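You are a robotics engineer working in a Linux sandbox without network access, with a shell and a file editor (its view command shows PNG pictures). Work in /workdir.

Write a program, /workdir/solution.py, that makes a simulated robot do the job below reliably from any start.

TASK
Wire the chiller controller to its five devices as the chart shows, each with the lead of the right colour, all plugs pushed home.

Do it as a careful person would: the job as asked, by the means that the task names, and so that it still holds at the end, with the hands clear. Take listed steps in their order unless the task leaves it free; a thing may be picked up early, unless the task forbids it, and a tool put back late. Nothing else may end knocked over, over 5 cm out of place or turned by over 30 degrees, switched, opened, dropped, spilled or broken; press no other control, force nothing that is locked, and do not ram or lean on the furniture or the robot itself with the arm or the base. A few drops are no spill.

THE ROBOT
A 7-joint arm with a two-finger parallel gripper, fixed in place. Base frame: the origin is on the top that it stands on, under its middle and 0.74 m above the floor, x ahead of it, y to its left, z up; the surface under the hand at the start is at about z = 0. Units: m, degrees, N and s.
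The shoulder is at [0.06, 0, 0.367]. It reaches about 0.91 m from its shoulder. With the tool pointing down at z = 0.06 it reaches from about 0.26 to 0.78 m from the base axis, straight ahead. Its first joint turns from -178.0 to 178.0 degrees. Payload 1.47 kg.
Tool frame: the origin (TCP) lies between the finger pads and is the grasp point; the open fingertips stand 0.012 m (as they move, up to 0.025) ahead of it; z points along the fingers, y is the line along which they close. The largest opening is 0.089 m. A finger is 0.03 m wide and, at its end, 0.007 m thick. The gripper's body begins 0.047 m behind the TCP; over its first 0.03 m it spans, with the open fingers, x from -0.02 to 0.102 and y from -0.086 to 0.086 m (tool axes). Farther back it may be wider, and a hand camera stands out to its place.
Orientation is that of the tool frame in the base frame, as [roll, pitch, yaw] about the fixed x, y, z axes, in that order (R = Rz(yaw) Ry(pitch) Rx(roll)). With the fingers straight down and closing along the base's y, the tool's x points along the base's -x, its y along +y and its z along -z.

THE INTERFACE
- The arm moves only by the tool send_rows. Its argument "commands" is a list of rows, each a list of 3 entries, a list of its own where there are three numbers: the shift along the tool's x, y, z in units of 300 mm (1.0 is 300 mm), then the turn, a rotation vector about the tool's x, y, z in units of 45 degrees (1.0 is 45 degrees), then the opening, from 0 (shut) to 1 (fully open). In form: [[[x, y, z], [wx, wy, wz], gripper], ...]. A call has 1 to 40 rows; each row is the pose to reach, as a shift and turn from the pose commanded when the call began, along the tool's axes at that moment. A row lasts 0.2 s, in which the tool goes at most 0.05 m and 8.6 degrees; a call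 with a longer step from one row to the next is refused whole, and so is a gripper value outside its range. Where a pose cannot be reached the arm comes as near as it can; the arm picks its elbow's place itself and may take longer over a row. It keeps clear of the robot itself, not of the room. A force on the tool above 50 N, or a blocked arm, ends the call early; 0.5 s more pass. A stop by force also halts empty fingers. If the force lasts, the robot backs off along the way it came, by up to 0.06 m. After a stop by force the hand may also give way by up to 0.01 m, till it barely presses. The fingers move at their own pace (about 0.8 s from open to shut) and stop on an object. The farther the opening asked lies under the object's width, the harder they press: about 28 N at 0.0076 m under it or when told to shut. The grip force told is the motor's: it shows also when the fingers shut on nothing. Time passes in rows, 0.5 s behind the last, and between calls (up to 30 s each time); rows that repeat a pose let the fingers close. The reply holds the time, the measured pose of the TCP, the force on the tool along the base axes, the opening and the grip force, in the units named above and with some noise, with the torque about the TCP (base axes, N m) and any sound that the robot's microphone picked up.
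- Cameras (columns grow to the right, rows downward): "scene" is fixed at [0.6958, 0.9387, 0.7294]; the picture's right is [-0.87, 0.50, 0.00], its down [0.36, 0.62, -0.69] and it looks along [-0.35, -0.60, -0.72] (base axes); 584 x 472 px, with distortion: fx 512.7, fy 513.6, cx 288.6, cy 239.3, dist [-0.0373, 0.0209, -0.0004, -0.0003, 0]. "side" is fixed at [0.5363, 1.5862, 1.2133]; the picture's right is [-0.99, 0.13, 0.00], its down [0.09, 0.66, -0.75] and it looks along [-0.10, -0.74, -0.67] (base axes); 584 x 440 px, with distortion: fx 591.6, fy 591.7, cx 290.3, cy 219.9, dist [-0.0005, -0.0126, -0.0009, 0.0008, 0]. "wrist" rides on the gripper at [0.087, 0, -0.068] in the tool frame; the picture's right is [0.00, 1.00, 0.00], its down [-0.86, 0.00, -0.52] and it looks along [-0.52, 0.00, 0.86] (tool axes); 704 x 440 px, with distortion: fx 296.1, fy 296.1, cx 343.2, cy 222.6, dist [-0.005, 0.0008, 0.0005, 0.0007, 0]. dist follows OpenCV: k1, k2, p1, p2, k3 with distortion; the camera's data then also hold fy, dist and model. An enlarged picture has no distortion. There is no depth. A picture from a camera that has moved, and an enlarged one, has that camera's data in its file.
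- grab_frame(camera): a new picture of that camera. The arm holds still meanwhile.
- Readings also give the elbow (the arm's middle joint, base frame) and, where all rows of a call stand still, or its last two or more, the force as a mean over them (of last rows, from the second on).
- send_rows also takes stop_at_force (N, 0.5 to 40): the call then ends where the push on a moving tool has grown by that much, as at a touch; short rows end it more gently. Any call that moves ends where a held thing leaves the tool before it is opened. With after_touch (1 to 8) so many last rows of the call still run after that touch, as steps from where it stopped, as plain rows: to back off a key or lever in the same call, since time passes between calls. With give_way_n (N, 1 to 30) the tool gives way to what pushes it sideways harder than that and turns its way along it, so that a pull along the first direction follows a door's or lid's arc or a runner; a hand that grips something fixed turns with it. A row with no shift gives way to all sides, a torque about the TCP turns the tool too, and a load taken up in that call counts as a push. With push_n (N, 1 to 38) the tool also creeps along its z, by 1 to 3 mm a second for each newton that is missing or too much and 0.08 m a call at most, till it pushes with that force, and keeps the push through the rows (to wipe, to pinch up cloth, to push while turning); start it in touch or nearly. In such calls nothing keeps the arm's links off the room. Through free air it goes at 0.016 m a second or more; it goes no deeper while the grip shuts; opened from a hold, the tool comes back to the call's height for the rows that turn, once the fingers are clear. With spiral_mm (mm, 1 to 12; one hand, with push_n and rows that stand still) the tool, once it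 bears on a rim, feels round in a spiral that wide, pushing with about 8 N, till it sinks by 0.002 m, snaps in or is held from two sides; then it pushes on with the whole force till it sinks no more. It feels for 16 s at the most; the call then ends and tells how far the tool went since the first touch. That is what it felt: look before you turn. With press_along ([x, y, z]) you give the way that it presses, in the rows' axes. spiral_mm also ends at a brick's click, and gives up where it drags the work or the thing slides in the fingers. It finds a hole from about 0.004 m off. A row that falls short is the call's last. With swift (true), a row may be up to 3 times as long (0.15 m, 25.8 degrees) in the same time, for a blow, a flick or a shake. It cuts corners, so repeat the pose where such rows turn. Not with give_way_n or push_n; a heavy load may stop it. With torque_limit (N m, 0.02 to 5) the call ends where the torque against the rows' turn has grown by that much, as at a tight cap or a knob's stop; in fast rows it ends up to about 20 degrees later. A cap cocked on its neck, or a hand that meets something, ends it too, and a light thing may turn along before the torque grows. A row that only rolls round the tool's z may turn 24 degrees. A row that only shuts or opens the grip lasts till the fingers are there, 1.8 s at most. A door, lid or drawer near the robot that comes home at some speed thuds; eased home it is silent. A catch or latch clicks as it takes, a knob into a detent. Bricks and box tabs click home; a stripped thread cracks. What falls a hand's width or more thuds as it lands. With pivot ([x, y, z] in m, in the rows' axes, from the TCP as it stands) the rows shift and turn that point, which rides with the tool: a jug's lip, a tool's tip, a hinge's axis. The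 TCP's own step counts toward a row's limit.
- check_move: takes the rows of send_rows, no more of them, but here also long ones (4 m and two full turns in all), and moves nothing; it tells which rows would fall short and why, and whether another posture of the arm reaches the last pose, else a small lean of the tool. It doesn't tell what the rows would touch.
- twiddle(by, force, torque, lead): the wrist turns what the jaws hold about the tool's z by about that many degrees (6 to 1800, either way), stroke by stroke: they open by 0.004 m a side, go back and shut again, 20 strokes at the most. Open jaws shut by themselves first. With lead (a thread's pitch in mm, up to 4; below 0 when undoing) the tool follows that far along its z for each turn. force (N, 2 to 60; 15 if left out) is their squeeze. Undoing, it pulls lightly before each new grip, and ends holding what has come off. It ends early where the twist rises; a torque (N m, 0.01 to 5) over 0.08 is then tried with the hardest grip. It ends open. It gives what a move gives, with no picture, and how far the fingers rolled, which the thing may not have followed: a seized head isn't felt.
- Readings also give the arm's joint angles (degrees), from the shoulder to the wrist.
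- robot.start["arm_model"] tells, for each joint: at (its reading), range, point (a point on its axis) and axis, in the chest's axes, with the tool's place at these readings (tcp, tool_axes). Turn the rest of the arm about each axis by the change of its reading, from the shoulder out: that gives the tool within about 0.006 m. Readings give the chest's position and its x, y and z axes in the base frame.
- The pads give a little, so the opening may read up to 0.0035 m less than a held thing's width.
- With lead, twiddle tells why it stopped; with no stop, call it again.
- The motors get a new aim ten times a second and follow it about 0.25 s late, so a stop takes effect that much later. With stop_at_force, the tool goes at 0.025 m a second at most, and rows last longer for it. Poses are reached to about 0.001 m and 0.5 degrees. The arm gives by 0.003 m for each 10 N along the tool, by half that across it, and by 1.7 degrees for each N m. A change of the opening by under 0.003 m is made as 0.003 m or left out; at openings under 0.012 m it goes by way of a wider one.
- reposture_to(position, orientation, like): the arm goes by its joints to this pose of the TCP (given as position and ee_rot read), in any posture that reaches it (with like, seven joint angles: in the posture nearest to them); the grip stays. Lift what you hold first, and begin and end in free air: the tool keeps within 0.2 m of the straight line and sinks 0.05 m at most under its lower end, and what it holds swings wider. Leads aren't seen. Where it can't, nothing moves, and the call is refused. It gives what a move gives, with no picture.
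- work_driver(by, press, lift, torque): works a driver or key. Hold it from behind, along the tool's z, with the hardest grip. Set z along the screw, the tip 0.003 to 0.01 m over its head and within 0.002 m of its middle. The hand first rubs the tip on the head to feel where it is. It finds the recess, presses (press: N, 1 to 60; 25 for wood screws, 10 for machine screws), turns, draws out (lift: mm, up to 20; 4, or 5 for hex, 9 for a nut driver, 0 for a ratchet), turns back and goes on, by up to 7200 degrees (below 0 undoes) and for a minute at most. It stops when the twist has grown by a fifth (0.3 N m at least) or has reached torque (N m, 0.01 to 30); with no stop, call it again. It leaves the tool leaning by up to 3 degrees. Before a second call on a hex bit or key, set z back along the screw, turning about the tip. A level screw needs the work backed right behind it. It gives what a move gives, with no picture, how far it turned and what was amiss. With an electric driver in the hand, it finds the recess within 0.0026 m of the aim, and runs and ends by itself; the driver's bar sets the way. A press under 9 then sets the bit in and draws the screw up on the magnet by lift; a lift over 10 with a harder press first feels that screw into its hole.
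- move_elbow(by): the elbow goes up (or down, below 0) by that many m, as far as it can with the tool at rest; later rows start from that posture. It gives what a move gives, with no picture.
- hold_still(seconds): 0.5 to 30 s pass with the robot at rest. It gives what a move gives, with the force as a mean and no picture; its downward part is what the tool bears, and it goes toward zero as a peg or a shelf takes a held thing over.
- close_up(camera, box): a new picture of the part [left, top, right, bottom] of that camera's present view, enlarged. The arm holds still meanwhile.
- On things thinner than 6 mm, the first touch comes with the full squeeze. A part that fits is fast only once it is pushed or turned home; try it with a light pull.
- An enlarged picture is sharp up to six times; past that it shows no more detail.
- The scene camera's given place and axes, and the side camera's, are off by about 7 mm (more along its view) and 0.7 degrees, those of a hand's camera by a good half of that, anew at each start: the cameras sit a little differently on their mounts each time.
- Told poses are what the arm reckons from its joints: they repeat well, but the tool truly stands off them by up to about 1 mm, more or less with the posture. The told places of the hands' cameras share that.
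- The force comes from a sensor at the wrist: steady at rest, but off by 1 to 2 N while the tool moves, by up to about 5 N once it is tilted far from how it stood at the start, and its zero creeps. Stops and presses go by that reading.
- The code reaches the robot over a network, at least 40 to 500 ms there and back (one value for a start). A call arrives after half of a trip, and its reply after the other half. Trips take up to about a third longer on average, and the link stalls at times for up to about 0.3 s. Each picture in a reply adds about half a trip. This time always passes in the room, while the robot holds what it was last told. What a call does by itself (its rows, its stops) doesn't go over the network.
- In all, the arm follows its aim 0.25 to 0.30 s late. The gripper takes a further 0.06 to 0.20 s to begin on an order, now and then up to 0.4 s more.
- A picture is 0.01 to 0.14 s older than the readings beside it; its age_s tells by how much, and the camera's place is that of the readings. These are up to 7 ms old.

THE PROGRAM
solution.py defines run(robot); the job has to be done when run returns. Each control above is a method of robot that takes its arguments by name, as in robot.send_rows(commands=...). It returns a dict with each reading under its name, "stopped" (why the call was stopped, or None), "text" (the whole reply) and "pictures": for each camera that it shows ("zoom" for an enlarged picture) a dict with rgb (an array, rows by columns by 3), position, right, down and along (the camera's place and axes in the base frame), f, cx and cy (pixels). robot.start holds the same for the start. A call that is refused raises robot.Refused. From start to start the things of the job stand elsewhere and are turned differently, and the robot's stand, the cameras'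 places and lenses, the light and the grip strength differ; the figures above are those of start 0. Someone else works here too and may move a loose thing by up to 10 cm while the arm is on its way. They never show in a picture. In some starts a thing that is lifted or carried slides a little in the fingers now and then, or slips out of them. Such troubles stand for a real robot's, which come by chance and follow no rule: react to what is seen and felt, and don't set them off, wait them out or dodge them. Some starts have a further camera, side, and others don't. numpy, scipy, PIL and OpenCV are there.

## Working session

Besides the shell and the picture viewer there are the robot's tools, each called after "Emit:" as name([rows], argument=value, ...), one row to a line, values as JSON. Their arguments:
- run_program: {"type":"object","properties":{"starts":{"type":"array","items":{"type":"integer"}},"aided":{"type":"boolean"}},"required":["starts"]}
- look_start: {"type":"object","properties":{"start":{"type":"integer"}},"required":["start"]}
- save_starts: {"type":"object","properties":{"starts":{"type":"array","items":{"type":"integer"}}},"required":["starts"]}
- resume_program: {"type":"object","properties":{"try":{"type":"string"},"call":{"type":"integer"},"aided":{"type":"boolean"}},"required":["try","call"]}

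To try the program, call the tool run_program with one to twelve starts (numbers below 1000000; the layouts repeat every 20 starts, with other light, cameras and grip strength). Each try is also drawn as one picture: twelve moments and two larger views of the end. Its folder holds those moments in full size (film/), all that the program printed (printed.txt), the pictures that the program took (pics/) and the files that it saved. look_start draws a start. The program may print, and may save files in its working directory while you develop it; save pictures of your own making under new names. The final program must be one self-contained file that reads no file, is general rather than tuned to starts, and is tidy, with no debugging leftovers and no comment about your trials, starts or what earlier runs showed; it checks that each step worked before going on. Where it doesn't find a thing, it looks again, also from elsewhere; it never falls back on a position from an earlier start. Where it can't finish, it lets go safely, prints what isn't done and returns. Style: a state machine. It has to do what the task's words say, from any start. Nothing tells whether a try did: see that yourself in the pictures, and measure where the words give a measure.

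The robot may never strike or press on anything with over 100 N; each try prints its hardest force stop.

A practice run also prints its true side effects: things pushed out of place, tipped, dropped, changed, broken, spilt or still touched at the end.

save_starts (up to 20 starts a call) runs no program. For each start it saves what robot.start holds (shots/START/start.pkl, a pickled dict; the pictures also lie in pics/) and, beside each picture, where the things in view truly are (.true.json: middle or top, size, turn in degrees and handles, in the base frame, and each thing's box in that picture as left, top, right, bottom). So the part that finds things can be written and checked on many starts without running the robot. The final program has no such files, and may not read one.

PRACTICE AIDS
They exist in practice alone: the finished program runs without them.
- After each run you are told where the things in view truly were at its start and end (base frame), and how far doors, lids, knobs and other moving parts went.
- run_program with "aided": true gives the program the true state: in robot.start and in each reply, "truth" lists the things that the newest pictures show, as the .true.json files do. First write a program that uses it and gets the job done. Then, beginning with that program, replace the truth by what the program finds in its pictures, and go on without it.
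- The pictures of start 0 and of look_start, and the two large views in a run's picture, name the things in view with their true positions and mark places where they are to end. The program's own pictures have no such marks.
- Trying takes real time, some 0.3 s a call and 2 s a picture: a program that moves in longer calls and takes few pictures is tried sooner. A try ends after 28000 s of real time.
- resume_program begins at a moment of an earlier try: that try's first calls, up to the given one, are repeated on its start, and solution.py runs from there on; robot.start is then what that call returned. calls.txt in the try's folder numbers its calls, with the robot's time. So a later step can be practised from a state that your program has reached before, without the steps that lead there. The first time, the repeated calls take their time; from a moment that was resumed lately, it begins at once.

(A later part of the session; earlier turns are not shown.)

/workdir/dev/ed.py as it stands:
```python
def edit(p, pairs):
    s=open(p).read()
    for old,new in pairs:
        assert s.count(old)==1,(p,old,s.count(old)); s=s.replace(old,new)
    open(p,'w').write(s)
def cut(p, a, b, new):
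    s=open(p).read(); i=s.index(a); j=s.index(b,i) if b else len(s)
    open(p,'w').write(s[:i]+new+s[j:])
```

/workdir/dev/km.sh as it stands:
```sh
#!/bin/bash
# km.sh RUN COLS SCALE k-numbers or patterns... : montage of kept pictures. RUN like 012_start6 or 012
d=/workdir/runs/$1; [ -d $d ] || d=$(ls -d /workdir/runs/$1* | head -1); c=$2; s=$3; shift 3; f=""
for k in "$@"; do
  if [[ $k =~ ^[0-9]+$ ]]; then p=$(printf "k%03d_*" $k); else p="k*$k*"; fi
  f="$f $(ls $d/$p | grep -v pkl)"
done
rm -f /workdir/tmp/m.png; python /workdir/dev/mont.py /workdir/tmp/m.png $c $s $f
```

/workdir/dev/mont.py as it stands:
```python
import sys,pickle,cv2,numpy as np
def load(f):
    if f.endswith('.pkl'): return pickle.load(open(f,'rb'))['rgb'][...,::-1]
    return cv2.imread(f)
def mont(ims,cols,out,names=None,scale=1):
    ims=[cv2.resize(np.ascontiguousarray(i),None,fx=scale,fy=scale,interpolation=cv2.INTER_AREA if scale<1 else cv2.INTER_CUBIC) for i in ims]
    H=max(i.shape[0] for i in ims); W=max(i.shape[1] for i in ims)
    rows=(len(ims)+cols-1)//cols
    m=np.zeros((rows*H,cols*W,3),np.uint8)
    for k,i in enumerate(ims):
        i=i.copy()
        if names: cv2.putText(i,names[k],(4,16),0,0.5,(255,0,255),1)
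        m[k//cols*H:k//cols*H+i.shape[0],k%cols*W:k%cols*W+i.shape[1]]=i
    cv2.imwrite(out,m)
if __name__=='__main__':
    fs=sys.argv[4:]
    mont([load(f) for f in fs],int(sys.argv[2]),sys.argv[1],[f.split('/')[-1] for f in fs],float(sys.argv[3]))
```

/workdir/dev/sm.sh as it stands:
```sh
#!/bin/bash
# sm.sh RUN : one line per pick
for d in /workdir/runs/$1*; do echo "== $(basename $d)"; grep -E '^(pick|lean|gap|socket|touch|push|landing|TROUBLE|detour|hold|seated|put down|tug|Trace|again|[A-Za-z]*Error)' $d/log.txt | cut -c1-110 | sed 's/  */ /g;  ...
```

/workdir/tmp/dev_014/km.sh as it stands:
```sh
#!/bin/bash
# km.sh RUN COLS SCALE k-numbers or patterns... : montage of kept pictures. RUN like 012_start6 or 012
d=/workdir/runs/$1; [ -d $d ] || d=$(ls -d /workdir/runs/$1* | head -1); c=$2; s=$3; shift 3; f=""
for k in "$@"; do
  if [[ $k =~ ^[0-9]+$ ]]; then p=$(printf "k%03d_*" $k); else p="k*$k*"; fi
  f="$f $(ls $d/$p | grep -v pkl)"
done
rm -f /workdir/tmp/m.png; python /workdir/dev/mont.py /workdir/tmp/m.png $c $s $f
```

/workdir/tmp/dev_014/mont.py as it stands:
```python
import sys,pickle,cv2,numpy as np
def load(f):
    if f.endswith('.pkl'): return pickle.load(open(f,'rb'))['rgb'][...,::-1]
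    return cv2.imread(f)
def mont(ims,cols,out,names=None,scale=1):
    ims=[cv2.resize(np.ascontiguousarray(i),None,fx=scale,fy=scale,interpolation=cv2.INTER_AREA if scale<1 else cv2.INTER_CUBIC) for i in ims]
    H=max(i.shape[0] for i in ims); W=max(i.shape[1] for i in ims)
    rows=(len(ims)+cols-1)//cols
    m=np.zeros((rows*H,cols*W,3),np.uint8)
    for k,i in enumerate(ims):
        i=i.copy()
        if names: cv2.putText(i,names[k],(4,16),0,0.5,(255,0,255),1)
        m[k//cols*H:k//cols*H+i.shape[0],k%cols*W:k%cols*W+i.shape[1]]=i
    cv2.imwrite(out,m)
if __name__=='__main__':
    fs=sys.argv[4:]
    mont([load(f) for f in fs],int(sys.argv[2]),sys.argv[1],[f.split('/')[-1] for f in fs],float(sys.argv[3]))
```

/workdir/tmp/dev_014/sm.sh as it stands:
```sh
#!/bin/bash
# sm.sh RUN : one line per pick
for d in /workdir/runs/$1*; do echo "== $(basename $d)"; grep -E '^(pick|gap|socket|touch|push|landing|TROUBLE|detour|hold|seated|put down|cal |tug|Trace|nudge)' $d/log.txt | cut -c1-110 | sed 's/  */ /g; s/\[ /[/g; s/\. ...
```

Emit:
run_program(starts=[66,62,49,51,59,28,47,52])

```text
start 66: the program ran to its end; ended at 816 s after 446 calls; force stops 0; side effects: none; picture: runs/023_start66/film.png
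truly, at the start (base frame, m): red lead middle [0.356, -0.517, 0.003]; red plug middle [0.201, -0.361, 0.007], turned 45.0 degrees; red plug middle [0.511, -0.673, 0.007], turned 45.0 degrees; blue lead middle [0.26, -0.598, 0.003]; blue plug middle [0.085, -0.465, 0.007], turned -128.0 degrees; blue plug middle [0.435, -0.731, 0.007], turned 53.0 degrees; black lead middle [0.287, -0.379, 0.003]; black plug middle [0.125, -0.23, 0.007], turned 47.0 degrees; black plug middle [0.447, -0.53, 0.007], turned -133.0 degrees; green lead middle [0.168, -0.434, 0.004]; green plug middle [0.024, -0.269, 0.007], turned 41.0 degrees; green plug middle [0.314, -0.598, 0.007], turned -129.0 degrees; yellow lead middle [0.223, -0.486, 0.003]; yellow plug middle [0.09, -0.311, 0.007], turned -139.0 degrees; yellow plug middle [0.36, -0.657, 0.007], turned 46.0 degrees; wiring chart middle [0.528, -0.167, 0.133], turned -47.0 degrees
truly, at the end (base frame, m): red lead middle [0.158, -0.356, 0.018]; red plug middle [0.307, -0.357, 0.04], turned -23.0 degrees; red plug middle [0.155, -0.206, 0.04], turned 164.0 degrees; blue lead middle [0.222, -0.426, 0.02]; blue plug middle [0.364, -0.414, 0.04], turned -37.0 degrees; blue plug middle [0.242, -0.293, 0.039], turned 145.0 degrees; black lead middle [0.328, -0.531, 0.018]; black plug middle [0.335, -0.386, 0.039], turned -35.0 degrees; black plug middle [0.475, -0.526, 0.04], turned -82.0 degrees; green lead middle [0.395, -0.602, 0.018]; green plug middle [0.528, -0.579, 0.04], turned 125.0 degrees; green plug middle [0.42, -0.471, 0.04], turned 134.0 degrees; yellow lead middle [0.423, -0.604, 0.023]; yellow plug middle [0.392, -0.442, 0.04], turned -47.0 degrees; yellow plug middle [0.589, -0.639, 0.04], turned -46.0 degrees
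put_back: the yellow lead is caught
All five leads are wired and pushed home.

start 62: the program ran to its end; ended at 749 s after 378 calls; force stops 0; side effects: none; picture: runs/023_start62/film.png
truly, at the start (base frame, m): red lead middle [0.423, 0.47, 0.003]; red plug middle [0.578, 0.626, 0.007], turned -44.0 degrees; red plug middle [0.269, 0.313, 0.007], turned -44.0 degrees; blue lead middle [0.248, 0.409, 0.005]; blue plug middle [0.356, 0.593, 0.007], turned 175.0 degrees; blue plug middle [0.097, 0.251, 0.007], turned -48.0 degrees; black lead middle [0.469, 0.44, 0.003]; black plug middle [0.614, 0.605, 0.007], turned -42.0 degrees; black plug middle [0.322, 0.277, 0.007], turned 138.0 degrees; green lead middle [0.314, 0.475, 0.004]; green plug middle [0.459, 0.64, 0.007], turned -43.0 degrees; green plug middle [0.179, 0.303, 0.007], turned 155.0 degrees; yellow lead middle [0.357, 0.301, 0.003]; yellow plug middle [0.512, 0.457, 0.007], turned 135.0 degrees; yellow plug middle [0.203, 0.145, 0.007], turned -45.0 degrees
truly, at the end (base frame, m): red lead middle [0.495, 0.55, 0.022]; red plug middle [0.491, 0.4, 0.04], turned -136.0 degrees; red plug middle [0.643, 0.552, 0.04], turned -134.0 degrees; blue lead middle [0.427, 0.487, 0.024]; blue plug middle [0.556, 0.465, 0.04], turned -136.0 degrees; blue plug middle [0.435, 0.343, 0.04], turned -136.0 degrees; black lead middle [0.318, 0.377, 0.017]; black plug middle [0.323, 0.232, 0.04], turned 31.0 degrees; black plug middle [0.462, 0.372, 0.04], turned -135.0 degrees; green lead middle [0.244, 0.311, 0.02]; green plug middle [0.378, 0.287, 0.04], turned -150.0 degrees; green plug middle [0.27, 0.179, 0.04], turned 41.0 degrees; yellow lead middle [0.241, 0.28, 0.021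]; yellow plug middle [0.406, 0.315, 0.04], turned 45.0 degrees; yellow plug middle [0.21, 0.119, 0.04], turned 45.0 degrees
All five leads are wired and pushed home.

start 49: the program ran to its end; ended at 720 s after 394 calls; force stops 0; side effects: none; picture: runs/023_start49/film.png
truly, at the start (base frame, m): red lead middle [0.426, 0.224, 0.003]; red plug middle [0.581, 0.38, 0.007], turned -45.0 degrees; red plug middle [0.271, 0.069, 0.007], turned -44.0 degrees; blue lead middle [0.327, 0.273, 0.003]; blue plug middle [0.473, 0.438, 0.007], turned 138.0 degrees; blue plug middle [0.183, 0.107, 0.007], turned -41.0 degrees; black lead middle [0.523, 0.288, 0.003]; black plug middle [0.661, 0.459, 0.007], turned -39.0 degrees; black plug middle [0.383, 0.118, 0.007], turned 141.0 degrees; green lead middle [0.499, 0.395, 0.005]; green plug middle [0.664, 0.539, 0.007], turned -50.0 degrees; green plug middle [0.339, 0.244, 0.007], turned 138.0 degrees; yellow lead middle [0.426, 0.314, 0.004]; yellow plug middle [0.56, 0.486, 0.007], turned -29.0 degrees; yellow plug middle [0.27, 0.16, 0.007], turned 134.0 degrees
truly, at the end (base frame, m): red lead middle [0.601, 0.444, 0.018]; red plug middle [0.749, 0.446, 0.04], turned 45.0 degrees; red plug middle [0.597, 0.294, 0.04], turned 48.0 degrees; blue lead middle [0.525, 0.377, 0.02]; blue plug middle [0.662, 0.359, 0.04], turned 45.0 degrees; blue plug middle [0.54, 0.237, 0.04], turned -132.0 degrees; black lead middle [0.424, 0.27, 0.017]; black plug middle [0.429, 0.126, 0.039], turned -30.0 degrees; black plug middle [0.569, 0.266, 0.04], turned -141.0 degrees; green lead middle [0.354, 0.209, 0.02]; green plug middle [0.484, 0.181, 0.04], turned 41.0 degrees; green plug middle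 [0.376, 0.072, 0.041], turned -130.0 degrees; yellow lead middle [0.347, 0.175, 0.021]; yellow plug middle [0.315, 0.013, 0.04], turned -131.0 degrees; yellow plug middle [0.511, 0.209, 0.04], turned 71.0 degrees
tug: the green cord is not within reach
All five leads are wired and pushed home.

start 51: the program ran to its end; ended at 705 s after 380 calls; force stops 0; side effects: none; picture: runs/023_start51/film.png
truly, at the start (base frame, m): red lead middle [0.39, 0.172, 0.004]; red plug middle [0.546, 0.325, 0.007], turned -40.0 degrees; red plug middle [0.222, 0.03, 0.007], turned 131.0 degrees; blue lead middle [0.339, 0.281, 0.007]; blue plug middle [0.464, 0.461, 0.007], turned -40.0 degrees; blue plug middle [0.212, 0.102, 0.007], turned 143.0 degrees; black lead middle [0.535, 0.297, 0.003]; black plug middle [0.676, 0.466, 0.007], turned -40.0 degrees; black plug middle [0.392, 0.13, 0.007], turned 140.0 degrees; green lead middle [0.408, 0.325, 0.003]; green plug middle [0.566, 0.477, 0.007], turned -46.0 degrees; green plug middle [0.242, 0.181, 0.007], turned 131.0 degrees; yellow lead middle [0.448, 0.25, 0.004]; yellow plug middle [0.576, 0.428, 0.007], turned 140.0 degrees; yellow plug middle [0.317, 0.074, 0.007], turned -43.0 degrees
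truly, at the end (base frame, m): red lead middle [0.6, 0.444, 0.019]; red plug middle [0.749, 0.446, 0.04], turned 45.0 degrees; red plug middle [0.597, 0.294, 0.04], turned 46.0 degrees; blue lead middle [0.522, 0.375, 0.02]; blue plug middle [0.662, 0.359, 0.04], turned -134.0 degrees; blue plug middle [0.541, 0.237, 0.04], turned -135.0 degrees; black lead middle [0.429, 0.275, 0.018]; black plug middle [0.569, 0.266, 0.04], turned 46.0 degrees; black plug middle [0.429, 0.126, 0.04], turned 49.0 degrees; green lead middle [0.356, 0.209, 0.02]; green plug middle [0.376, 0.073, 0.04], turned 68.0 degrees; green plug middle [0.484, 0.181, 0.04], turned 30.0 degrees; yellow lead middle [0.349, 0.174, 0.018]; yellow plug middle [0.316, 0.012, 0.04], turned -137.0 degrees; yellow plug middle [0.512, 0.209, 0.04], turned 52.0 degrees; wiring chart middle [0.749, 0.071, 0.133], turned -133.0 degrees
lay_out: reposture_to was refused: it found no way there; nothing moved
All five leads are wired and pushed home.

start 59: the program ran to its end; ended at 732 s after 359 calls; force stops 0; side effects: none; picture: runs/023_start59/film.png
truly, at the start (base frame, m): red lead middle [0.417, 0.233, 0.003]; red plug middle [0.573, 0.388, 0.007], turned 135.0 degrees; red plug middle [0.263, 0.075, 0.007], turned -41.0 degrees; blue lead middle [0.307, 0.221, 0.004]; blue plug middle [0.419, 0.41, 0.007], turned -74.0 degrees; blue plug middle [0.194, 0.033, 0.007], turned 149.0 degrees; black lead middle [0.53, 0.306, 0.003]; black plug middle [0.68, 0.467, 0.007], turned -43.0 degrees; black plug middle [0.378, 0.148, 0.007], turned 137.0 degrees; green lead middle [0.336, 0.309, 0.003]; green plug middle [0.512, 0.44, 0.007], turned -54.0 degrees; green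 plug middle [0.158, 0.18, 0.007], turned 126.0 degrees; yellow lead middle [0.403, 0.261, 0.004]; yellow plug middle [0.55, 0.423, 0.007], turned -45.0 degrees; yellow plug middle [0.288, 0.077, 0.008], turned 166.0 degrees; wiring chart middle [0.735, 0.034, 0.133], turned -139.0 degrees
truly, at the end (base frame, m): red lead middle [0.565, 0.409, 0.018]; red plug middle [0.714, 0.411, 0.04], turned 43.0 degrees; red plug middle [0.562, 0.259, 0.04], turned -137.0 degrees; blue lead middle [0.489, 0.341, 0.019]; blue plug middle [0.627, 0.324, 0.04], turned 43.0 degrees; blue plug middle [0.505, 0.202, 0.04], turned 42.0 degrees; black lead middle [0.39, 0.237, 0.017]; black plug middle [0.394, 0.09, 0.04], turned 18.0 degrees; black plug middle [0.533, 0.23, 0.04], turned -137.0 degrees; green lead middle [0.316, 0.171, 0.021]; green plug middle [0.449, 0.146, 0.04], turned -140.0 degrees; green plug middle [0.34, 0.037, 0.04], turned -129.0 degrees; yellow lead middle [0.312, 0.139, 0.023]; yellow plug middle [0.477, 0.174, 0.04], turned -130.0 degrees; yellow plug middle [0.281, -0.023, 0.04], turned 45.0 degrees
All five leads are wired and pushed home.

start 28: the program ran to its end; ended at 773 s after 382 calls; force stops 0; side effects: none; picture: runs/023_start28/film.png
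truly, at the start (base frame, m): red lead middle [0.33, 0.212, 0.003]; red plug middle [0.49, 0.362, 0.007], turned -47.0 degrees; red plug middle [0.169, 0.061, 0.007], turned -46.0 degrees; blue lead middle [0.245, 0.386, 0.003]; blue plug middle [0.412, 0.529, 0.007], turned 130.0 degrees; blue plug middle [0.079, 0.243, 0.007], turned -49.0 degrees; black lead middle [0.421, 0.33, 0.003]; black plug middle [0.573, 0.489, 0.007], turned -44.0 degrees; black plug middle [0.267, 0.173, 0.007], turned 136.0 degrees; green lead middle [0.345, 0.44, 0.003]; green plug middle [0.513, 0.581, 0.007], turned -52.0 degrees; green plug middle [0.17, 0.309, 0.007], turned 120.0 degrees; yellow lead middle [0.373, 0.397, 0.003]; yellow plug middle [0.536, 0.545, 0.007], turned 132.0 degrees; yellow plug middle [0.212, 0.248, 0.007], turned -47.0 degrees
truly, at the end (base frame, m): red lead middle [0.496, 0.479, 0.017]; red plug middle [0.643, 0.481, 0.04], turned 44.0 degrees; red plug middle [0.491, 0.329, 0.04], turned 44.0 degrees; blue lead middle [0.418, 0.412, 0.021]; blue plug middle [0.556, 0.394, 0.04], turned -147.0 degrees; blue plug middle [0.435, 0.273, 0.04], turned -126.0 degrees; black lead middle [0.316, 0.306, 0.019]; black plug middle [0.463, 0.301, 0.04], turned -133.0 degrees; black plug middle [0.323, 0.161, 0.04], turned -137.0 degrees; green lead middle [0.247, 0.243, 0.021]; green plug middle [0.27, 0.108, 0.04], turned 48.0 degrees; green plug middle [0.378, 0.216, 0.04], turned 44.0 degrees; yellow lead middle [0.247, 0.178, 0.024]; yellow plug middle [0.21, 0.048, 0.04], turned -136.0 degrees; yellow plug middle [0.406, 0.244, 0.04], turned 48.0 degrees
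All five leads are wired and pushed home.

start 47: the program ran to its end; ended at 756 s after 358 calls; force stops 0; side effects: none; picture: runs/023_start47/film.png
truly, at the start (base frame, m): red lead middle [0.318, 0.279, 0.003]; red plug middle [0.466, 0.441, 0.007], turned 124.0 degrees; red plug middle [0.172, 0.114, 0.007], turned 136.0 degrees; blue lead middle [0.274, 0.451, 0.003]; blue plug middle [0.445, 0.588, 0.007], turned 128.0 degrees; blue plug middle [0.102, 0.314, 0.007], turned -51.0 degrees; black lead middle [0.481, 0.353, 0.003]; black plug middle [0.637, 0.508, 0.007], turned -45.0 degrees; black plug middle [0.323, 0.2, 0.007], turned 135.0 degrees; green lead middle [0.412, 0.419, 0.003]; green plug middle [0.582, 0.559, 0.007], turned -51.0 degrees; green plug middle [0.241, 0.282, 0.007], turned 129.0 degrees; yellow lead middle [0.386, 0.324, 0.003]; yellow plug middle [0.536, 0.485, 0.007], turned 137.0 degrees; yellow plug middle [0.235, 0.165, 0.007], turned -45.0 degrees
truly, at the end (base frame, m): red lead middle [0.493, 0.479, 0.019]; red plug middle [0.643, 0.481, 0.04], turned 42.0 degrees; red plug middle [0.491, 0.329, 0.04], turned -134.0 degrees; blue lead middle [0.419, 0.412, 0.021]; blue plug middle [0.556, 0.395, 0.04], turned 47.0 degrees; blue plug middle [0.434, 0.273, 0.04], turned 21.0 degrees; black lead middle [0.318, 0.306, 0.017]; black plug middle [0.323, 0.161, 0.039], turned -117.0 degrees; black plug middle [0.463, 0.301, 0.04], turned -135.0 degrees; green lead middle [0.247, 0.243, 0.02]; green plug middle [0.27, 0.108, 0.04], turned -140.0 degrees; green plug middle [0.377, 0.217, 0.04], turned -131.0 degrees; yellow lead middle [0.241, 0.21, 0.023]; yellow plug middle [0.406,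 0.244, 0.04], turned 46.0 degrees; yellow plug middle [0.21, 0.048, 0.04], turned 44.0 degrees
All five leads are wired and pushed home.

start 52: the program ran to its end; ended at 760 s after 366 calls; force stops 0; side effects: none; picture: runs/023_start52/film.png
truly, at the start (base frame, m): red lead middle [0.363, 0.387, 0.003]; red plug middle [0.518, 0.542, 0.007], turned -45.0 degrees; red plug middle [0.207, 0.231, 0.007], turned -45.0 degrees; blue lead middle [0.304, 0.527, 0.003]; blue plug middle [0.474, 0.667, 0.007], turned 129.0 degrees; blue plug middle [0.134, 0.388, 0.007], turned -50.0 degrees; black lead middle [0.45, 0.431, 0.003]; black plug middle [0.603, 0.588, 0.007], turned -45.0 degrees; black plug middle [0.294, 0.276, 0.007], turned 135.0 degrees; green lead middle [0.281, 0.419, 0.003]; green plug middle [0.428, 0.583, 0.007], turned -42.0 degrees; green plug middle [0.133, 0.257, 0.007], turned 138.0 degrees; yellow lead middle [0.371, 0.463, 0.003]; yellow plug middle [0.519, 0.625, 0.007], turned 138.0 degrees; yellow plug middle [0.224, 0.3, 0.007], turned -42.0 degrees
truly, at the end (base frame, m): red lead middle [0.493, 0.549, 0.018]; red plug middle [0.643, 0.552, 0.04], turned 44.0 degrees; red plug middle [0.491, 0.4, 0.04], turned 46.0 degrees; blue lead middle [0.419, 0.483, 0.02]; blue plug middle [0.435, 0.343, 0.04], turned 47.0 degrees; blue plug middle [0.556, 0.465, 0.04], turned 78.0 degrees; black lead middle [0.319, 0.377, 0.017]; black plug middle [0.323, 0.232, 0.04], turned -132.0 degrees; black plug middle [0.463, 0.372, 0.04], turned -137.0 degrees; green lead middle [0.249, 0.314, 0.02]; green plug middle [0.27, 0.178, 0.04], turned 57.0 degrees; green plug middle [0.378, 0.287, 0.04], turned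 -130.0 degrees; yellow lead middle [0.242, 0.281, 0.023]; yellow plug middle [0.21, 0.119, 0.04], turned -137.0 degrees; yellow plug middle [0.406, 0.315, 0.04], turned 56.0 degrees
All five leads are wired and pushed home.
```

```bash
cd /workdir; cp solution.py tmp/sol_023.py; python dev/an.py 023 | cut -c1-150 | grep -v "landed"; grep -B3 -A5 REFUSED runs/023_start51/log.txt | cut -c1-160 | head -14
```

```text
== 023_start28 match [0.85, 0.71] chart [0.97, 0.89] miny -239 snap<=27 n10 seat -15.2 F 2.0
    k028 yellow put down [-190. -80.]
    k040 pick  #262 send 13 {'stop_at_force': 3} t558.5 p[ 224.3 -195.3 28.9] F[-0. 0.1 -0.4] w23.6/0.1 J[ 58 20 13 160 
== 023_start47 match [0.85, 0.74] chart [0.97, 0.91] miny -237 snap<=22 n10 seat -15.2 F 3.5
    k007 pick black at [ 167. -202.] h39 moved [-2. -2.] s 0.48 0.48 0.23
    k032 pick green at [ 128. -159.] h1 moved [-3. -1.] s 0.61 0.60 0.42
    k033 green hold -4.0 20.9 0 -> -5.2 23.7 -7.3 s0.75
    k037 pick green at [ 193. -234.] h38 moved [-1. -1.] s 0.62 0.62 0.36
== 023_start49 match [0.86, 0.7] chart [0.97, 0.93] miny -291 snap<=22 n10 seat -15.8 F 2.8
    k041 blue TROUBLE the green cord is not within reach
    k043 green gap 8.7 w 14.0
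    k044 green hold -4.0 22.4 0 -> -3.6 25.0 -12.3 s0.70
    k044 green put down [ 30. -110.]
== 023_start51 match [0.85, 0.79] chart [0.97, 0.91] miny -271 snap<=22 n10 seat -15.2 F 2.4
    k003 black lean 20 0 -1
    k003 black TROUBLE reposture_to was refused: it found no way there; nothing moved
    k003 black put down [ -50. -150.]
== 023_start52 match [0.82, 0.73] chart [0.98, 0.91] miny -259 snap<=27 n10 seat -15.2 F 2.7
    k007 pick black at [ 200. -205.] h24 moved [ 2. -4.] s 0.21 0.48 0.22
    k028 yellow hold -4.0 18.0 0 -> -3.1 17.6 7.3 s0.91
== 023_start59 match [0.84, 0.72] chart [0.97, 0.93] miny -285 snap<=22 n10 seat -15.2 F 3.4
== 023_start62 match [0.86, 0.73] chart [0.98, 0.89] miny -270 snap<=27 n10 seat -15.2 F 2.0
    k021 yellow tug red at [-163. -112.] to [ 130. -233.] h174 swing 0 way 0.32 lean 0 0
    k023 red lean 20 0 1
== 023_start66 match [0.83, 0.73] chart [0.97, 0.93] miny -248 snap<=27 n10 seat -18.2 F 6.4
    k005 seated TEMP -18.2 s0.39
    k005 black again w 8.0
    k005 push_home  #72 s['stopped in row 10: the arm was blocked; the commanded pose is now the measured one']
    k006 seated TEMP -17.9 s0.34
    k006 black again w 8.4
    k007 seated TEMP -15.5 s0.28
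    k012 seated 2 -18.2 s0.43
    k012 black again w 8.0
    k044 blue tug yellow at [-156. -147.] to [ 130. -234.] h-20 swing 0 way 0.12 lean 0 0
    k046 lay_out  #329 ['stopped in row 6: the force on the tool changed by as much as was asked; the commanded pose now li
    k046 yellow TROUBLE the yellow lead is caught
    k051 seated FAN -17.0 s0.86
    k051 yellow again w 8.0
STATE lay_out
landing [ 177. -125.]
  #43 send 18 {'stop_at_force': 4} t71.5 p[-199.5  -99.   269.4] F[0.1 0.  0.1] w13.4/27.5 J[ 41  38  -5  80  10  43 161] 
#44 reposture_to REFUSED it found no way there; nothing moved
detour
#44 reposture_to REFUSED it found no way there; nothing moved
TROUBLE reposture_to was refused: it found no way there; nothing moved
STATE recover
STATE put_down
put down [ -50. -150.]
  #44 repo 0  t77.1 p[ -49.9 -161.8  108.9] F[0.1 0.3 0.2] w13.4/27.9 J[ 50  36  -1 105 -28  43 -65] 
```

```bash
cd /workdir; awk '/saved k004/,/saved k007/' runs/023_start66/log.txt | sed "s/'press_along[^}]*}//; s/out of reach, approached as far as the arm can: //; s/{'push_n': \([0-9]*\)[.0-9]*,/n\1/" | grep -v "^push\|STATE\|close_up" | cut -c1-150 | head -34; grep "seated \(TEMP\|2\|FAN\)" runs/023_start66/log.txt | tr '\n' ';'; dev/km.sh 023_start66 4 0.62 5 6 7 12 13 51 52 $(ls runs/023_start66 | grep seated | tail -3 | head -1 | cut -c3-4 | sed 's/^0//')
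```

```text
saved k004_socket
socket TEMP [0.1 0.5]
  #54 send 5  t96.4 p[158.4 -33.2  65.1] F[ 0.3 -0.1  0.2] w14.1/27.6 J[-51  60  -3  69   1  51  82] 
  #55 send 10 n3  t99.0 p[158.1 -24.6  63.9] F[ 1.6 -3.7 -2.3] w14.1/27.7 J[-50  60  -4  69   1  50  83] 
  #56 send 10 n11  t101.6 p[158.1 -21.6  64.1] F[  4.  -11.7  -4.1] w14.1/28.1 J[-49  60  -4  70   1  50  84] 
touch -21.5 -18.5 bias -0.1 
  #57 send 10 n16  t104.2 p[158.  -21.1  64.2] F[  3.8 -16.5  -4.3] w14.1/28.3 J[-48  60  -5  70   1  50  85] 
  #58 send 10 n21  t106.8 p[157.6 -20.6  64.5] F[  6.9 -22.   -5.4] w14.1/27.4 J[-48  60  -5  71   1  49  86] 
  #59 send 10 n26  t109.5 p[157.4 -20.1  64.7] F[  7.7 -26.9  -6.2] w14.1/27.7 J[-47  60  -6  71   0  49  86] 
  #60 send 10 n31  t112.1 p[157.4 -19.1  64.5] F[  8.7 -31.2  -6.9] w14.1/27.7 J[-47  59  -6  71   0  49  87] 
  #61 send 6 n1  t113.9 p[158.4 -19.9  63.7] F[-0.6 -2.4  0.2] w14.1/27.8 J[-49  60  -4  69   2  50  83] 
  #62 send 2  t115.1 p[158.8 -17.8  63.6] F[-0.2  0.2  0.2] w23.5/0.0 J[-49  60  -4  69   2  50  83] 
  #63 send 4  t116.5 p[158.5 -15.3 124.2] F[0.4 0.  0.2] w23.5/0.1 J[-48  54  -5  71   2  55  83] 
saved k005_seated
seated TEMP -18.2 s0.39
  #65 send 4  t118.1 p[157.3 -50.1 109.8] F[ 0.3 -0.3  0. ] w23.5/0.0 J[-52  56  -4  68   4  55  78] 
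  #66 send 15 {'stop_at_force': 4} t121.8 p[157.9 -50.1  59.8] F[ 0.3 -0.3  0.1] w23.5/0.0 J[-52  62  -4  67   4  51  78] 
  #67 send 2  t123.2 p[157.7 -50.   59.7] F[-0.2 -0.2 -0.1] w8.0/27.7 J[-52  62  -4  67   4  51  78] 
again w 8.0
  #68 send 10 n17  t125.8 p[156.8 -49.5  61. ] F[  2.4 -17.    0.2] w8.0/28.0 J[-51  61  -5  68   4  50  80] 
  #69 send 10 n22  t128.4 p[156.5 -49.3  61.4] F[  1.7 -21.7   0.2] w8.0/27.9 J[-51  61  -5  69   4  50  80] 
  #70 send 10 n27  t131.1 p[156.4 -49.   61.5] F[  0.5 -27.6   0.1] w8.0/28.0 J[-50  61  -6  69   4  50  81] 
  #71 send 10 n32  t133.7 p[155.8 -47.9  62.1] F[  1.8 -31.7  -0.6] w8.4/28.0 J[-50  61  -6  69   4  50  81] 
  #72 send 10 n37  t136.8 p[155.5 -46.8  62.5] F[ 1.6  0.1 -0.6] w8.8/27.9 J[-49  60  -7  70   3  50  82] ['stopped in row 10: the arm was blocked; th
  #73 send 6 n1  t138.6 p[155.6 -46.9  62.3] F[ 1.5 -1.9  0. ] w8.8/28.3 J[-49  60  -7  70   3  49  82] 
  #74 send 2  t140.0 p[155.5 -45.3  62.3] F[ 0.4 -0.4  0. ] w23.9/0.1 J[-49  60  -7  70   3  49  82] 
  #75 send 5  t141.7 p[155.  -41.  122.6] F[-0.3 -0.   0.3] w23.9/0.0 J[-48  54  -8  72   3  54  82] 
saved k006_seated
seated TEMP -17.9 s0.34
  #77 send 3  t143.1 p[157.7 -49.4 110.2] F[-0.   0.6  0. ] w23.9/0.0 J[-52  56  -5  68   6  55  78] 
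  #78 send 15 {'stop_at_force': 4} t146.7 p[157.5 -49.   60.1] F[-0.1  0.2  0.3] w23.9/0.0 J[-51  62  -5  67   6  51  78] 
  #79 send 2  t148.2 p[157.5 -49.   60.1] F[-0.3 -0.   0.4] w8.4/28.3 J[-52  62  -5  67   6  51  77] 
again w 8.4
  #80 send 10 n16  t150.8 p[156.8 -48.8  61.4] F[  1.6 -17.    0.4] w8.4/27.8 J[-50  61  -6  68   6  50  79] 
seated TEMP -18.2 s0.39;seated TEMP -17.9 s0.34;seated TEMP -15.5 s0.28;seated 2 -18.2 s0.43;seated 2 -14.0 s0.40;seated FAN -17.0 s0.86;seated FAN -14.6 s0.89;seated 2 -14.6 s0.42;seated TEMP -14.0 s0.35;seated FAN -14.3 s0.88;
```

View /workdir/tmp/m.png

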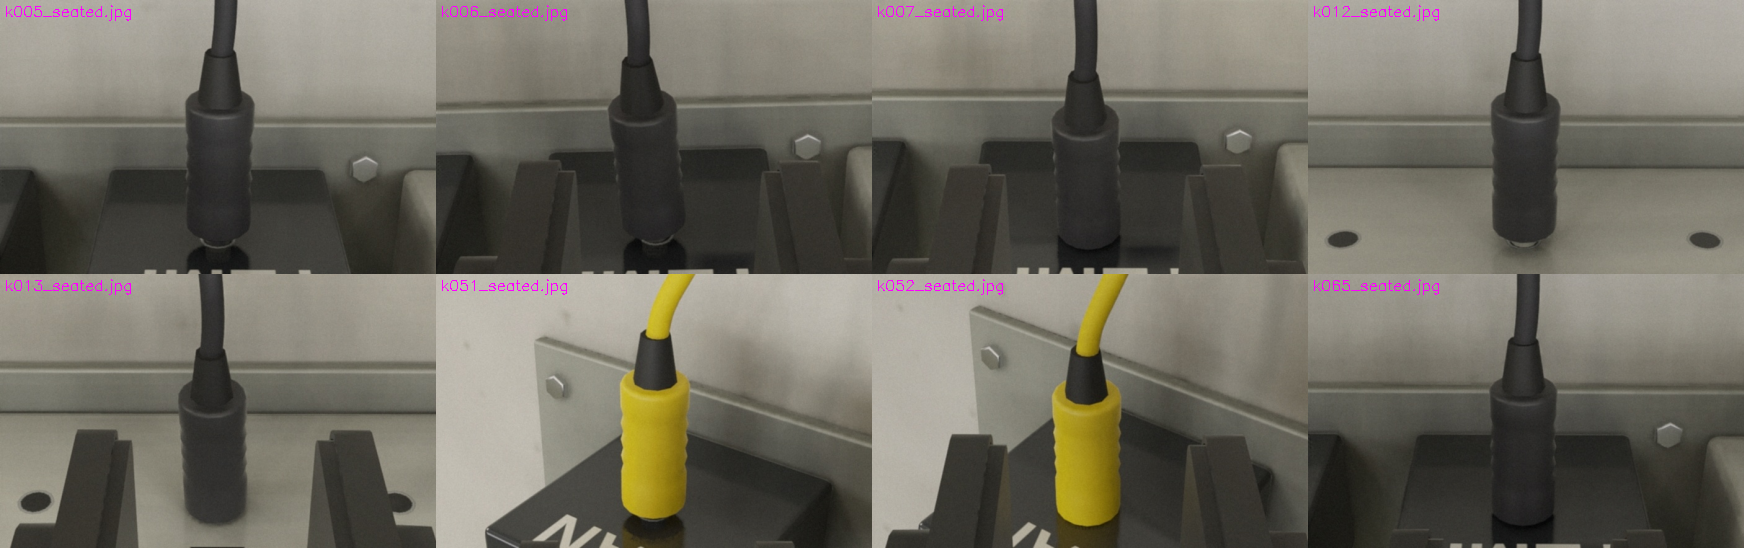

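```bash
cd /workdir; f() { sed "s/'press_along[^}]*}//; s/out of reach, approached as far as the arm can: //; s/{'push_n': \([0-9]*\)[.0-9]*,/n\1/; s/ J\[[^]]*\]//; s/ t[0-9.]* / /" | grep " n[0-9]\|send 11\|again\|seated " | cut -c1-110; }; awk '/saved k006/,/saved k007/' runs/023_start66/log.txt | f; awk '/saved k011/,/saved k013/' runs/023_start66/log.txt | f;  awk '/saved k050/,/saved k052/' runs/023_start66/log.txt | f; for r in 023_start66 022_start46 018_start26 022_start29; do dev/sm.sh $r | grep -o "socket [A-Z0-9]*\|push [0-9]* [-0-9.]* SNAP\|[-0-9.]* SNAP" | tr '\n' ' ' | sed 's/socket //g; s/push //g; s/ -[0-9.]* SNAP/;/g'; echo; done
```

```text
seated TEMP -17.9 s0.34
STATE push_again
again w 8.4
  #80 send 10 n16  p[156.8 -48.8  61.4] F[  1.6 -17.    0.4] w8.4/27.8 
  #81 send 10 n21  p[156.7 -48.6  61.7] F[  0.  -21.9   0.9] w8.4/27.5 
  #82 send 10 n26  p[156.1 -44.5  61.7] F[  2.9 -26.2   0. ] w8.4/28.0 ['heard: snap']
  #83 send 6 n1  p[157.9 -45.1  59.5] F[-1.  -2.4  1. ] w8.4/27.8 
  #105 send 10 n4  p[-39.8 -24.   65.3] F[ 1.  -3.8 -1. ] w13.7/28.5 
  #106 send 10 n12  p[-40.1 -22.3  65.4] F[  0.5 -11.5  -2. ] w13.7/27.7 
  #107 send 10 n17  p[-40.4 -21.9  65.6] F[  2.1 -17.3  -3.1] w13.7/28.0 
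  #108 send 10 n22  p[-40.3 -21.2  65.6] F[  1.3 -22.8  -3. ] w13.7/27.9 
  #109 send 10 n27  p[-40.4 -20.8  65.8] F[  1.5 -26.9  -3.3] w13.7/28.4 
  #110 send 10 n32  p[-40.1 -17.7  66.5] F[  1.2 -31.2  -2.1] w13.7/28.2 
  #111 send 6 n1  p[-39.9 -18.5  65.9] F[-0.7 -1.   2.7] w13.7/27.9 
seated 2 -18.2 s0.43
STATE push_again
again w 8.0
  #118 send 10 n16  p[-40.7 -49.3  59.3] F[  0.2 -16.9  -0.2] w8.0/27.8 
  #119 send 10 n21  p[-41.  -45.9  59.2] F[  0.4 -21.4  -0.2] w8.0/27.5 ['heard: snap']
  #120 send 6 n1  p[-39.9 -46.3  58.4] F[-0.9 -2.1 -0.2] w8.0/28.1 
  #359 send 10 n4  p[305.9 -26.1  57.9] F[ 5.  -4.4 -3.5] w13.7/27.7 
  #360 send 10 n12  p[305.8 -23.5  58.1] F[  5.5 -11.8  -3.1] w13.7/28.3 
  #361 send 10 n17  p[305.8 -22.1  58.3] F[  5.5 -16.6  -2.7] w13.7/28.4 
  #362 send 10 n22  p[305.5 -21.4  58.4] F[  6.6 -22.   -3.9] w13.7/28.0 
  #363 send 10 n27  p[305.3 -21.2  58.5] F[  9.8 -26.7  -5.3] w13.7/27.6 
  #364 send 10 n32  p[304.9 -20.6  58.6] F[  9.9 -31.2  -5.2] w13.7/27.0 
  #365 send 6 n1  p[306.3 -21.1  58.1] F[ 0.6 -2.6 -0.8] w13.7/27.9 
seated FAN -17.0 s0.86
STATE push_again
again w 8.0
  #372 send 10 n17  p[306.3 -45.7  57.1] F[  2.2 -15.6  -0.3] w8.0/27.4 ['heard: snap']
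  #373 send 6 n1  p[307.6 -46.1  55.9] F[ 0.4 -1.6  1.6] w8.0/27.8 
TEMP 27; 2 22; 1 17; PUMP 22; VALVE 22; 5 0.2 SNAP 3 22; FLOW 17; FAN 17; 4 22; 
TEMP 22; 2 17; 1 17; PUMP 0.2 SNAP FAN 17; 4 17; 3; FLOW 27; VALVE 22; 5 17; 
TEMP 27; 2 27; 1 22; PUMP 17; VALVE 22; 5; FAN 0.1 SNAP 4 22; 3 17; FLOW 17; 
2 0.5 SNAP TEMP 0.3 SNAP PUMP 1 22; FLOW 22; 3 22; 4 17; FAN 17; 5 22; VALVE 27; 
```

```bash
cd /workdir; ls dev; wc -l dev/p*.py dev/wrap.py; cat dev/build.sh; cat dev/p1_base.py
```

```text
an.py
ba0.py
ba1.py
build.sh
dl.py
e1.py
e2.py
e3.py
e4.py
e5.py
e6.py
e7.py
e8.py
e9.py
ed.py
explib.py
geo.py
hack_edge.py
ih.py
kin.py
km.sh
land.py
lay.py
lg.sh
mont.py
p1_base.py
p2_see.py
p3_leads.py
p3b_chart.py
p4_plan.py
p5_job.py
rig0.py
rigs.pkl
sm.sh
t1.py
t10.py
t11.py
t2.py
t3.py
t4.py
t5.py
t6.py
t7.py
t8.py
t9.py
top0.py
wrap.py
  237 dev/p1_base.py
  156 dev/p2_see.py
  257 dev/p3_leads.py
   67 dev/p3b_chart.py
  164 dev/p4_plan.py
  529 dev/p5_job.py
   59 dev/wrap.py
 1469 total
#!/bin/bash
# build.sh [final]
cd /workdir/dev
cat p1_base.py p2_see.py p3_leads.py p3b_chart.py p4_plan.py p5_job.py wrap.py > ../solution.py
python -m py_compile ../solution.py && python -m pyflakes ../solution.py 2>/dev/null | head
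"""Wire the chiller controller to its five devices as the chart shows."""
import re
from contextlib import suppress

import cv2
import numpy as np
from scipy.optimize import least_squares, linear_sum_assignment, minimize
from scipy.sparse.csgraph import dijkstra
from scipy.spatial.distance import cdist
from scipy.spatial.transform import Rotation

UP, INWARD = np.array([0.0, 0.0, 1.0]), np.array([0.0, 1.0, 0.0])

# The unit, in its own frame: origin on the bench under port 3, x towards port 5, y into the panel, z up.
PORTS = {"1": -0.08, "2": -0.04, "3": 0.0, "4": 0.04, "5": 0.08}
DEVICES = {"PUMP": -0.295, "FLOW": -0.172, "TEMP": 0.158, "VALVE": 0.233, "FAN": 0.318}
SOCKETS = {**PORTS, **DEVICES}
SOCKET_Z, CONTROLLER_TOP, DEVICE_TOP = 0.04, 0.074, 0.065
HOLE_RADIUS, RING_RADIUS = 0.0033, 0.00365

# The leads. Places on a plug are measured along it from the middle of its body, towards the pin.
COLOURS = ("red", "black", "blue", "yellow", "green")
BODY_HALF, BODY_RADIUS, PIN_TIP, CORD_RADIUS, LEAD_LENGTH = 0.015, 0.007, 0.025, 0.0025, 0.44

# The hand, and a box round the robot's stand in the base frame.
FULL_OPENING, FINGER_TIP, FINGER_HALF = 0.089, 0.025, 0.015
STAND = np.array([(-0.16, -0.16, 0.0), (0.135, 0.21, 0.105)])


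class Trouble(Exception):
    """A step did not work."""


class Refusal(Trouble):
    """The robot did not accept a call, and nothing moved."""


def unit(v):
    return np.asarray(v, float) / np.linalg.norm(v)


def direction(degrees):
    return np.array([np.cos(np.radians(degrees)), np.sin(np.radians(degrees)), 0.0])


def bearing(v):
    return np.degrees(np.arctan2(v[1], v[0]))


def wrap(degrees):
    return (degrees + 180.0) % 360.0 - 180.0


def turn(axis, degrees):
    return Rotation.from_rotvec(np.asarray(axis) * np.radians(degrees)).as_matrix()


def tool_axes(heading, lean=0.0, roll=0.0):
    """Fingers down, with the camera behind them as seen along `heading`; they lean ahead and roll about it."""
    ahead = direction(heading)
    side = np.cross(UP, ahead)
    return turn(ahead, roll) @ turn(side, -lean) @ np.column_stack([-ahead, side, -UP])


class Frame:
    """A level frame, given by its origin and yaw in the base frame."""

    def __init__(self, origin=(0.0, 0.0, 0.0), yaw=0.0):
        self.origin, self.yaw = np.array(origin, float), float(yaw)
        self.axes = turn(UP, yaw)

    def to_base(self, points):
        return np.asarray(points) @ self.axes.T + self.origin

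    def from_base(self, points):
        return (np.asarray(points) - self.origin) @ self.axes


# ---------------------------------------------------------------------------------------------- the arm

class Kinematics:
    """Forward and inverse kinematics from the arm model that the robot tells."""

    def __init__(self, start):
        model = start["arm_model"]
        chest, axes = np.array(start["chest position"]), np.array(start["chest axes"]).T
        self.at, self.limits = np.array(model["at"]), np.array(model["range"])
        self.points = np.array(model["point"]) @ axes.T + chest
        self.axes = np.array([unit(a) for a in np.array(model["axis"]) @ axes.T])
        self.cross = [np.cross(np.eye(3), a) for a in self.axes]
        self.tcp, self.tool = axes @ model["tcp"] + chest, axes @ np.array(model["tool_axes"]).T
        self.shoulder = self.points[0]

    def forward(self, joints):
        """The tool's place and axes, and each joint's point and axis."""
        rot, shift, points, axes = np.eye(3), np.zeros(3), [], []
        for angle, point, axis, k in zip(np.radians(joints - self.at), self.points, self.axes, self.cross):
            points.append(rot @ point + shift)
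            axes.append(rot @ axis)
            rot = rot @ (np.eye(3) + np.sin(angle) * k + (1 - np.cos(angle)) * k @ k)
            shift = points[-1] - rot @ point
        return rot @ self.tcp + shift, rot @ self.tool, np.array(points), np.array(axes)

    def solve(self, place, axes, side=None):
        """Joint angles for a pose, with the elbow high and room at the joints' ends; None if there are none.

        `side` (1 or -1) names the end of the last joint's range to use where the pose lies near both.
        """
        azimuth = bearing(place - self.shoulder)
        roll = wrap(azimuth - bearing(-axes[:, 0]) - 180.0)
        if side and roll * side < -120.0:
            roll += 360.0 * side
        joints = np.array([azimuth, 20.0, 0.0, 120.0, 0.0, 45.0, np.clip(roll, -160.0, 160.0)])
        low, high = self.limits.T
        for step in range(70):
            tcp, tool, points, spins = self.forward(joints)
            error = np.r_[place - tcp, 0.3 * Rotation.from_matrix(axes @ tool.T).as_rotvec()]
            jacobian = np.vstack([np.cross(spins, tcp - points).T, 0.3 * spins.T])
            inverse = jacobian.T @ np.linalg.inv(jacobian @ jacobian.T + 1e-4 * np.eye(6))
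            wish = np.maximum(low + 15 - joints, 0) - np.maximum(joints - high + 15, 0)
            wish[3], wish[2] = 0.0, wish[2] - 0.05 * joints[2]
            change = np.degrees(inverse @ error)
            if step < 60:
                change += (np.eye(7) - inverse @ jacobian) @ wish
            joints = np.clip(joints + change * min(1.0, 15.0 / (np.abs(change).max() + 1e-9)), low + 4, high - 4)
        return joints if np.linalg.norm(error) < 5e-4 else None


class Hand:
    """Moves the tool and takes pictures. All poses are in `frame`."""

    def __init__(self, robot):
        self.robot, self.reply = robot, robot.start
        self.kinematics = Kinematics(robot.start)
        self.frame = Frame()
        self.mount = np.zeros(6)
        self.opening = robot.start["grip_width"]
        self.aim, self.snapped = None, False

    @property
    def place(self):
        return self.frame.from_base(self.reply["position"])

    @property
    def axes(self):
        return self.frame.axes.T @ Rotation.from_euler("xyz", self.reply["ee_rot"], degrees=True).as_matrix()

    @property
    def force(self):
        return self.frame.axes.T @ self.reply.get("mean force", self.reply["wrist_force"])

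    @property
    def width(self):
        return self.reply["grip_width"]

    @property
    def joints(self):
        return np.array(self.reply["joint angles"])

    @property
    def shoulder(self):
        return self.frame.from_base(self.kinematics.shoulder)

    def joints_for(self, place, axes, side=None):
        return self.kinematics.solve(self.frame.to_base(place), self.frame.axes @ axes, side)

    def pose_at(self, joints):
        place, axes, _, _ = self.kinematics.forward(joints)
        return self.frame.from_base(place), self.frame.axes.T @ axes

    def call(self, control, aim=None, **arguments):
        """Runs a control and notes the pose that it left commanded. Returns why it was stopped, or None."""
        try:
            self.reply = getattr(self.robot, control)(**arguments)
        except self.robot.Refused as refusal:
            raise Refusal(f"{control} was refused: {refusal}") from refusal
        self.snapped = self.snapped or bool(re.search("heard:.*snap", self.reply["text"]))
        arrived = aim is not None and not self.reply["stopped"] and np.linalg.norm(aim[0] - self.place) < 0.002
        self.aim = (self.frame.to_base(aim[0]), self.frame.axes @ aim[1]) if arrived else None
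        return self.reply["stopped"]

    def commanded(self):
        if self.aim is None:
            return self.place, self.axes
        return self.frame.from_base(self.aim[0]), self.frame.axes.T @ self.aim[1]

    def row(self, shift=(0.0, 0.0, 0.0), spin=(0.0, 0.0, 0.0)):
        return [[float(v) / 0.3 for v in shift], [float(v) / 45.0 for v in spin],
                float(np.clip(self.opening / FULL_OPENING, 0.0, 1.0))]

    def move(self, place, axes=None, step=0.03, rest=1, **options):
        """A straight move. Returns why it was stopped, or None."""
        start, start_axes = self.commanded()
        axes = start_axes if axes is None else axes
        shift = start_axes.T @ (place - start)
        spin = Rotation.from_matrix(start_axes.T @ axes).as_rotvec(degrees=True)
        count = int(min(36, max(1, np.ceil(np.linalg.norm(shift) / step), np.ceil(np.linalg.norm(spin) / 7.5))))
        rows = [self.row(shift * k / count, spin * k / count) for k in range(1, count + 1)]
        return self.call("send_rows", (np.asarray(place), axes), commands=rows + rows[-1:] * rest, **options)

    def swing(self, place, axes, side=None):
        """A move by the joints, into a posture with the elbow high. Returns why it was stopped, or None."""
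        joints = self.joints_for(place, axes, side)
        if joints is None:
            raise Trouble("a pose is out of reach")
        angles = Rotation.from_matrix(self.frame.axes @ axes).as_euler("xyz", degrees=True)
        return self.call("reposture_to", (np.asarray(place), axes), position=self.frame.to_base(place).tolist(),
                         orientation=angles.tolist(), like=joints.tolist())

    def grip(self, opening):
        self.opening = opening
        self.call("send_rows", self.commanded(), commands=[self.row()] * 2)

    def press(self, way, force, rows=10):
        """Creeps along `way` until the tool pushes with `force`."""
        self.call("send_rows", commands=[self.row()] * rows, push_n=float(np.clip(force, 1.0, 38.0)),
                  press_along=(self.axes.T @ way).tolist())

    def look(self):
        """A picture from the hand camera."""
        return View(self.robot.grab_frame(camera="wrist")["pictures"]["wrist"], self.frame, self.mount)

    def zoom(self, middle, half_height):
        """An enlarged picture from the hand camera, round a pixel."""
        size = np.array(self.robot.start["pictures"]["wrist"]["rgb"].shape[1::-1])
        half = np.minimum(size / size[1] * half_height, size / 2)
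        middle = np.clip(middle, half, size - half)
        box = [int(round(v)) for v in np.r_[middle - half, middle + half]]
        return View(self.robot.close_up(camera="wrist", box=box)["pictures"]["zoom"], self.frame, self.mount)

    def look_at(self, point, radius):
        """An enlarged picture from the hand camera that shows all within `radius` of a point."""
        start = self.robot.start
        was = Rotation.from_euler("xyz", start["ee_rot"], degrees=True).as_matrix()
        view = View(start["pictures"]["wrist"], Frame(), self.mount)
        point = was @ self.axes.T @ (point - self.place) + start["position"]
        return self.zoom(view.project(point), radius * view.focal[0] / ((point - view.place) @ view.axes[:, 2]))
```

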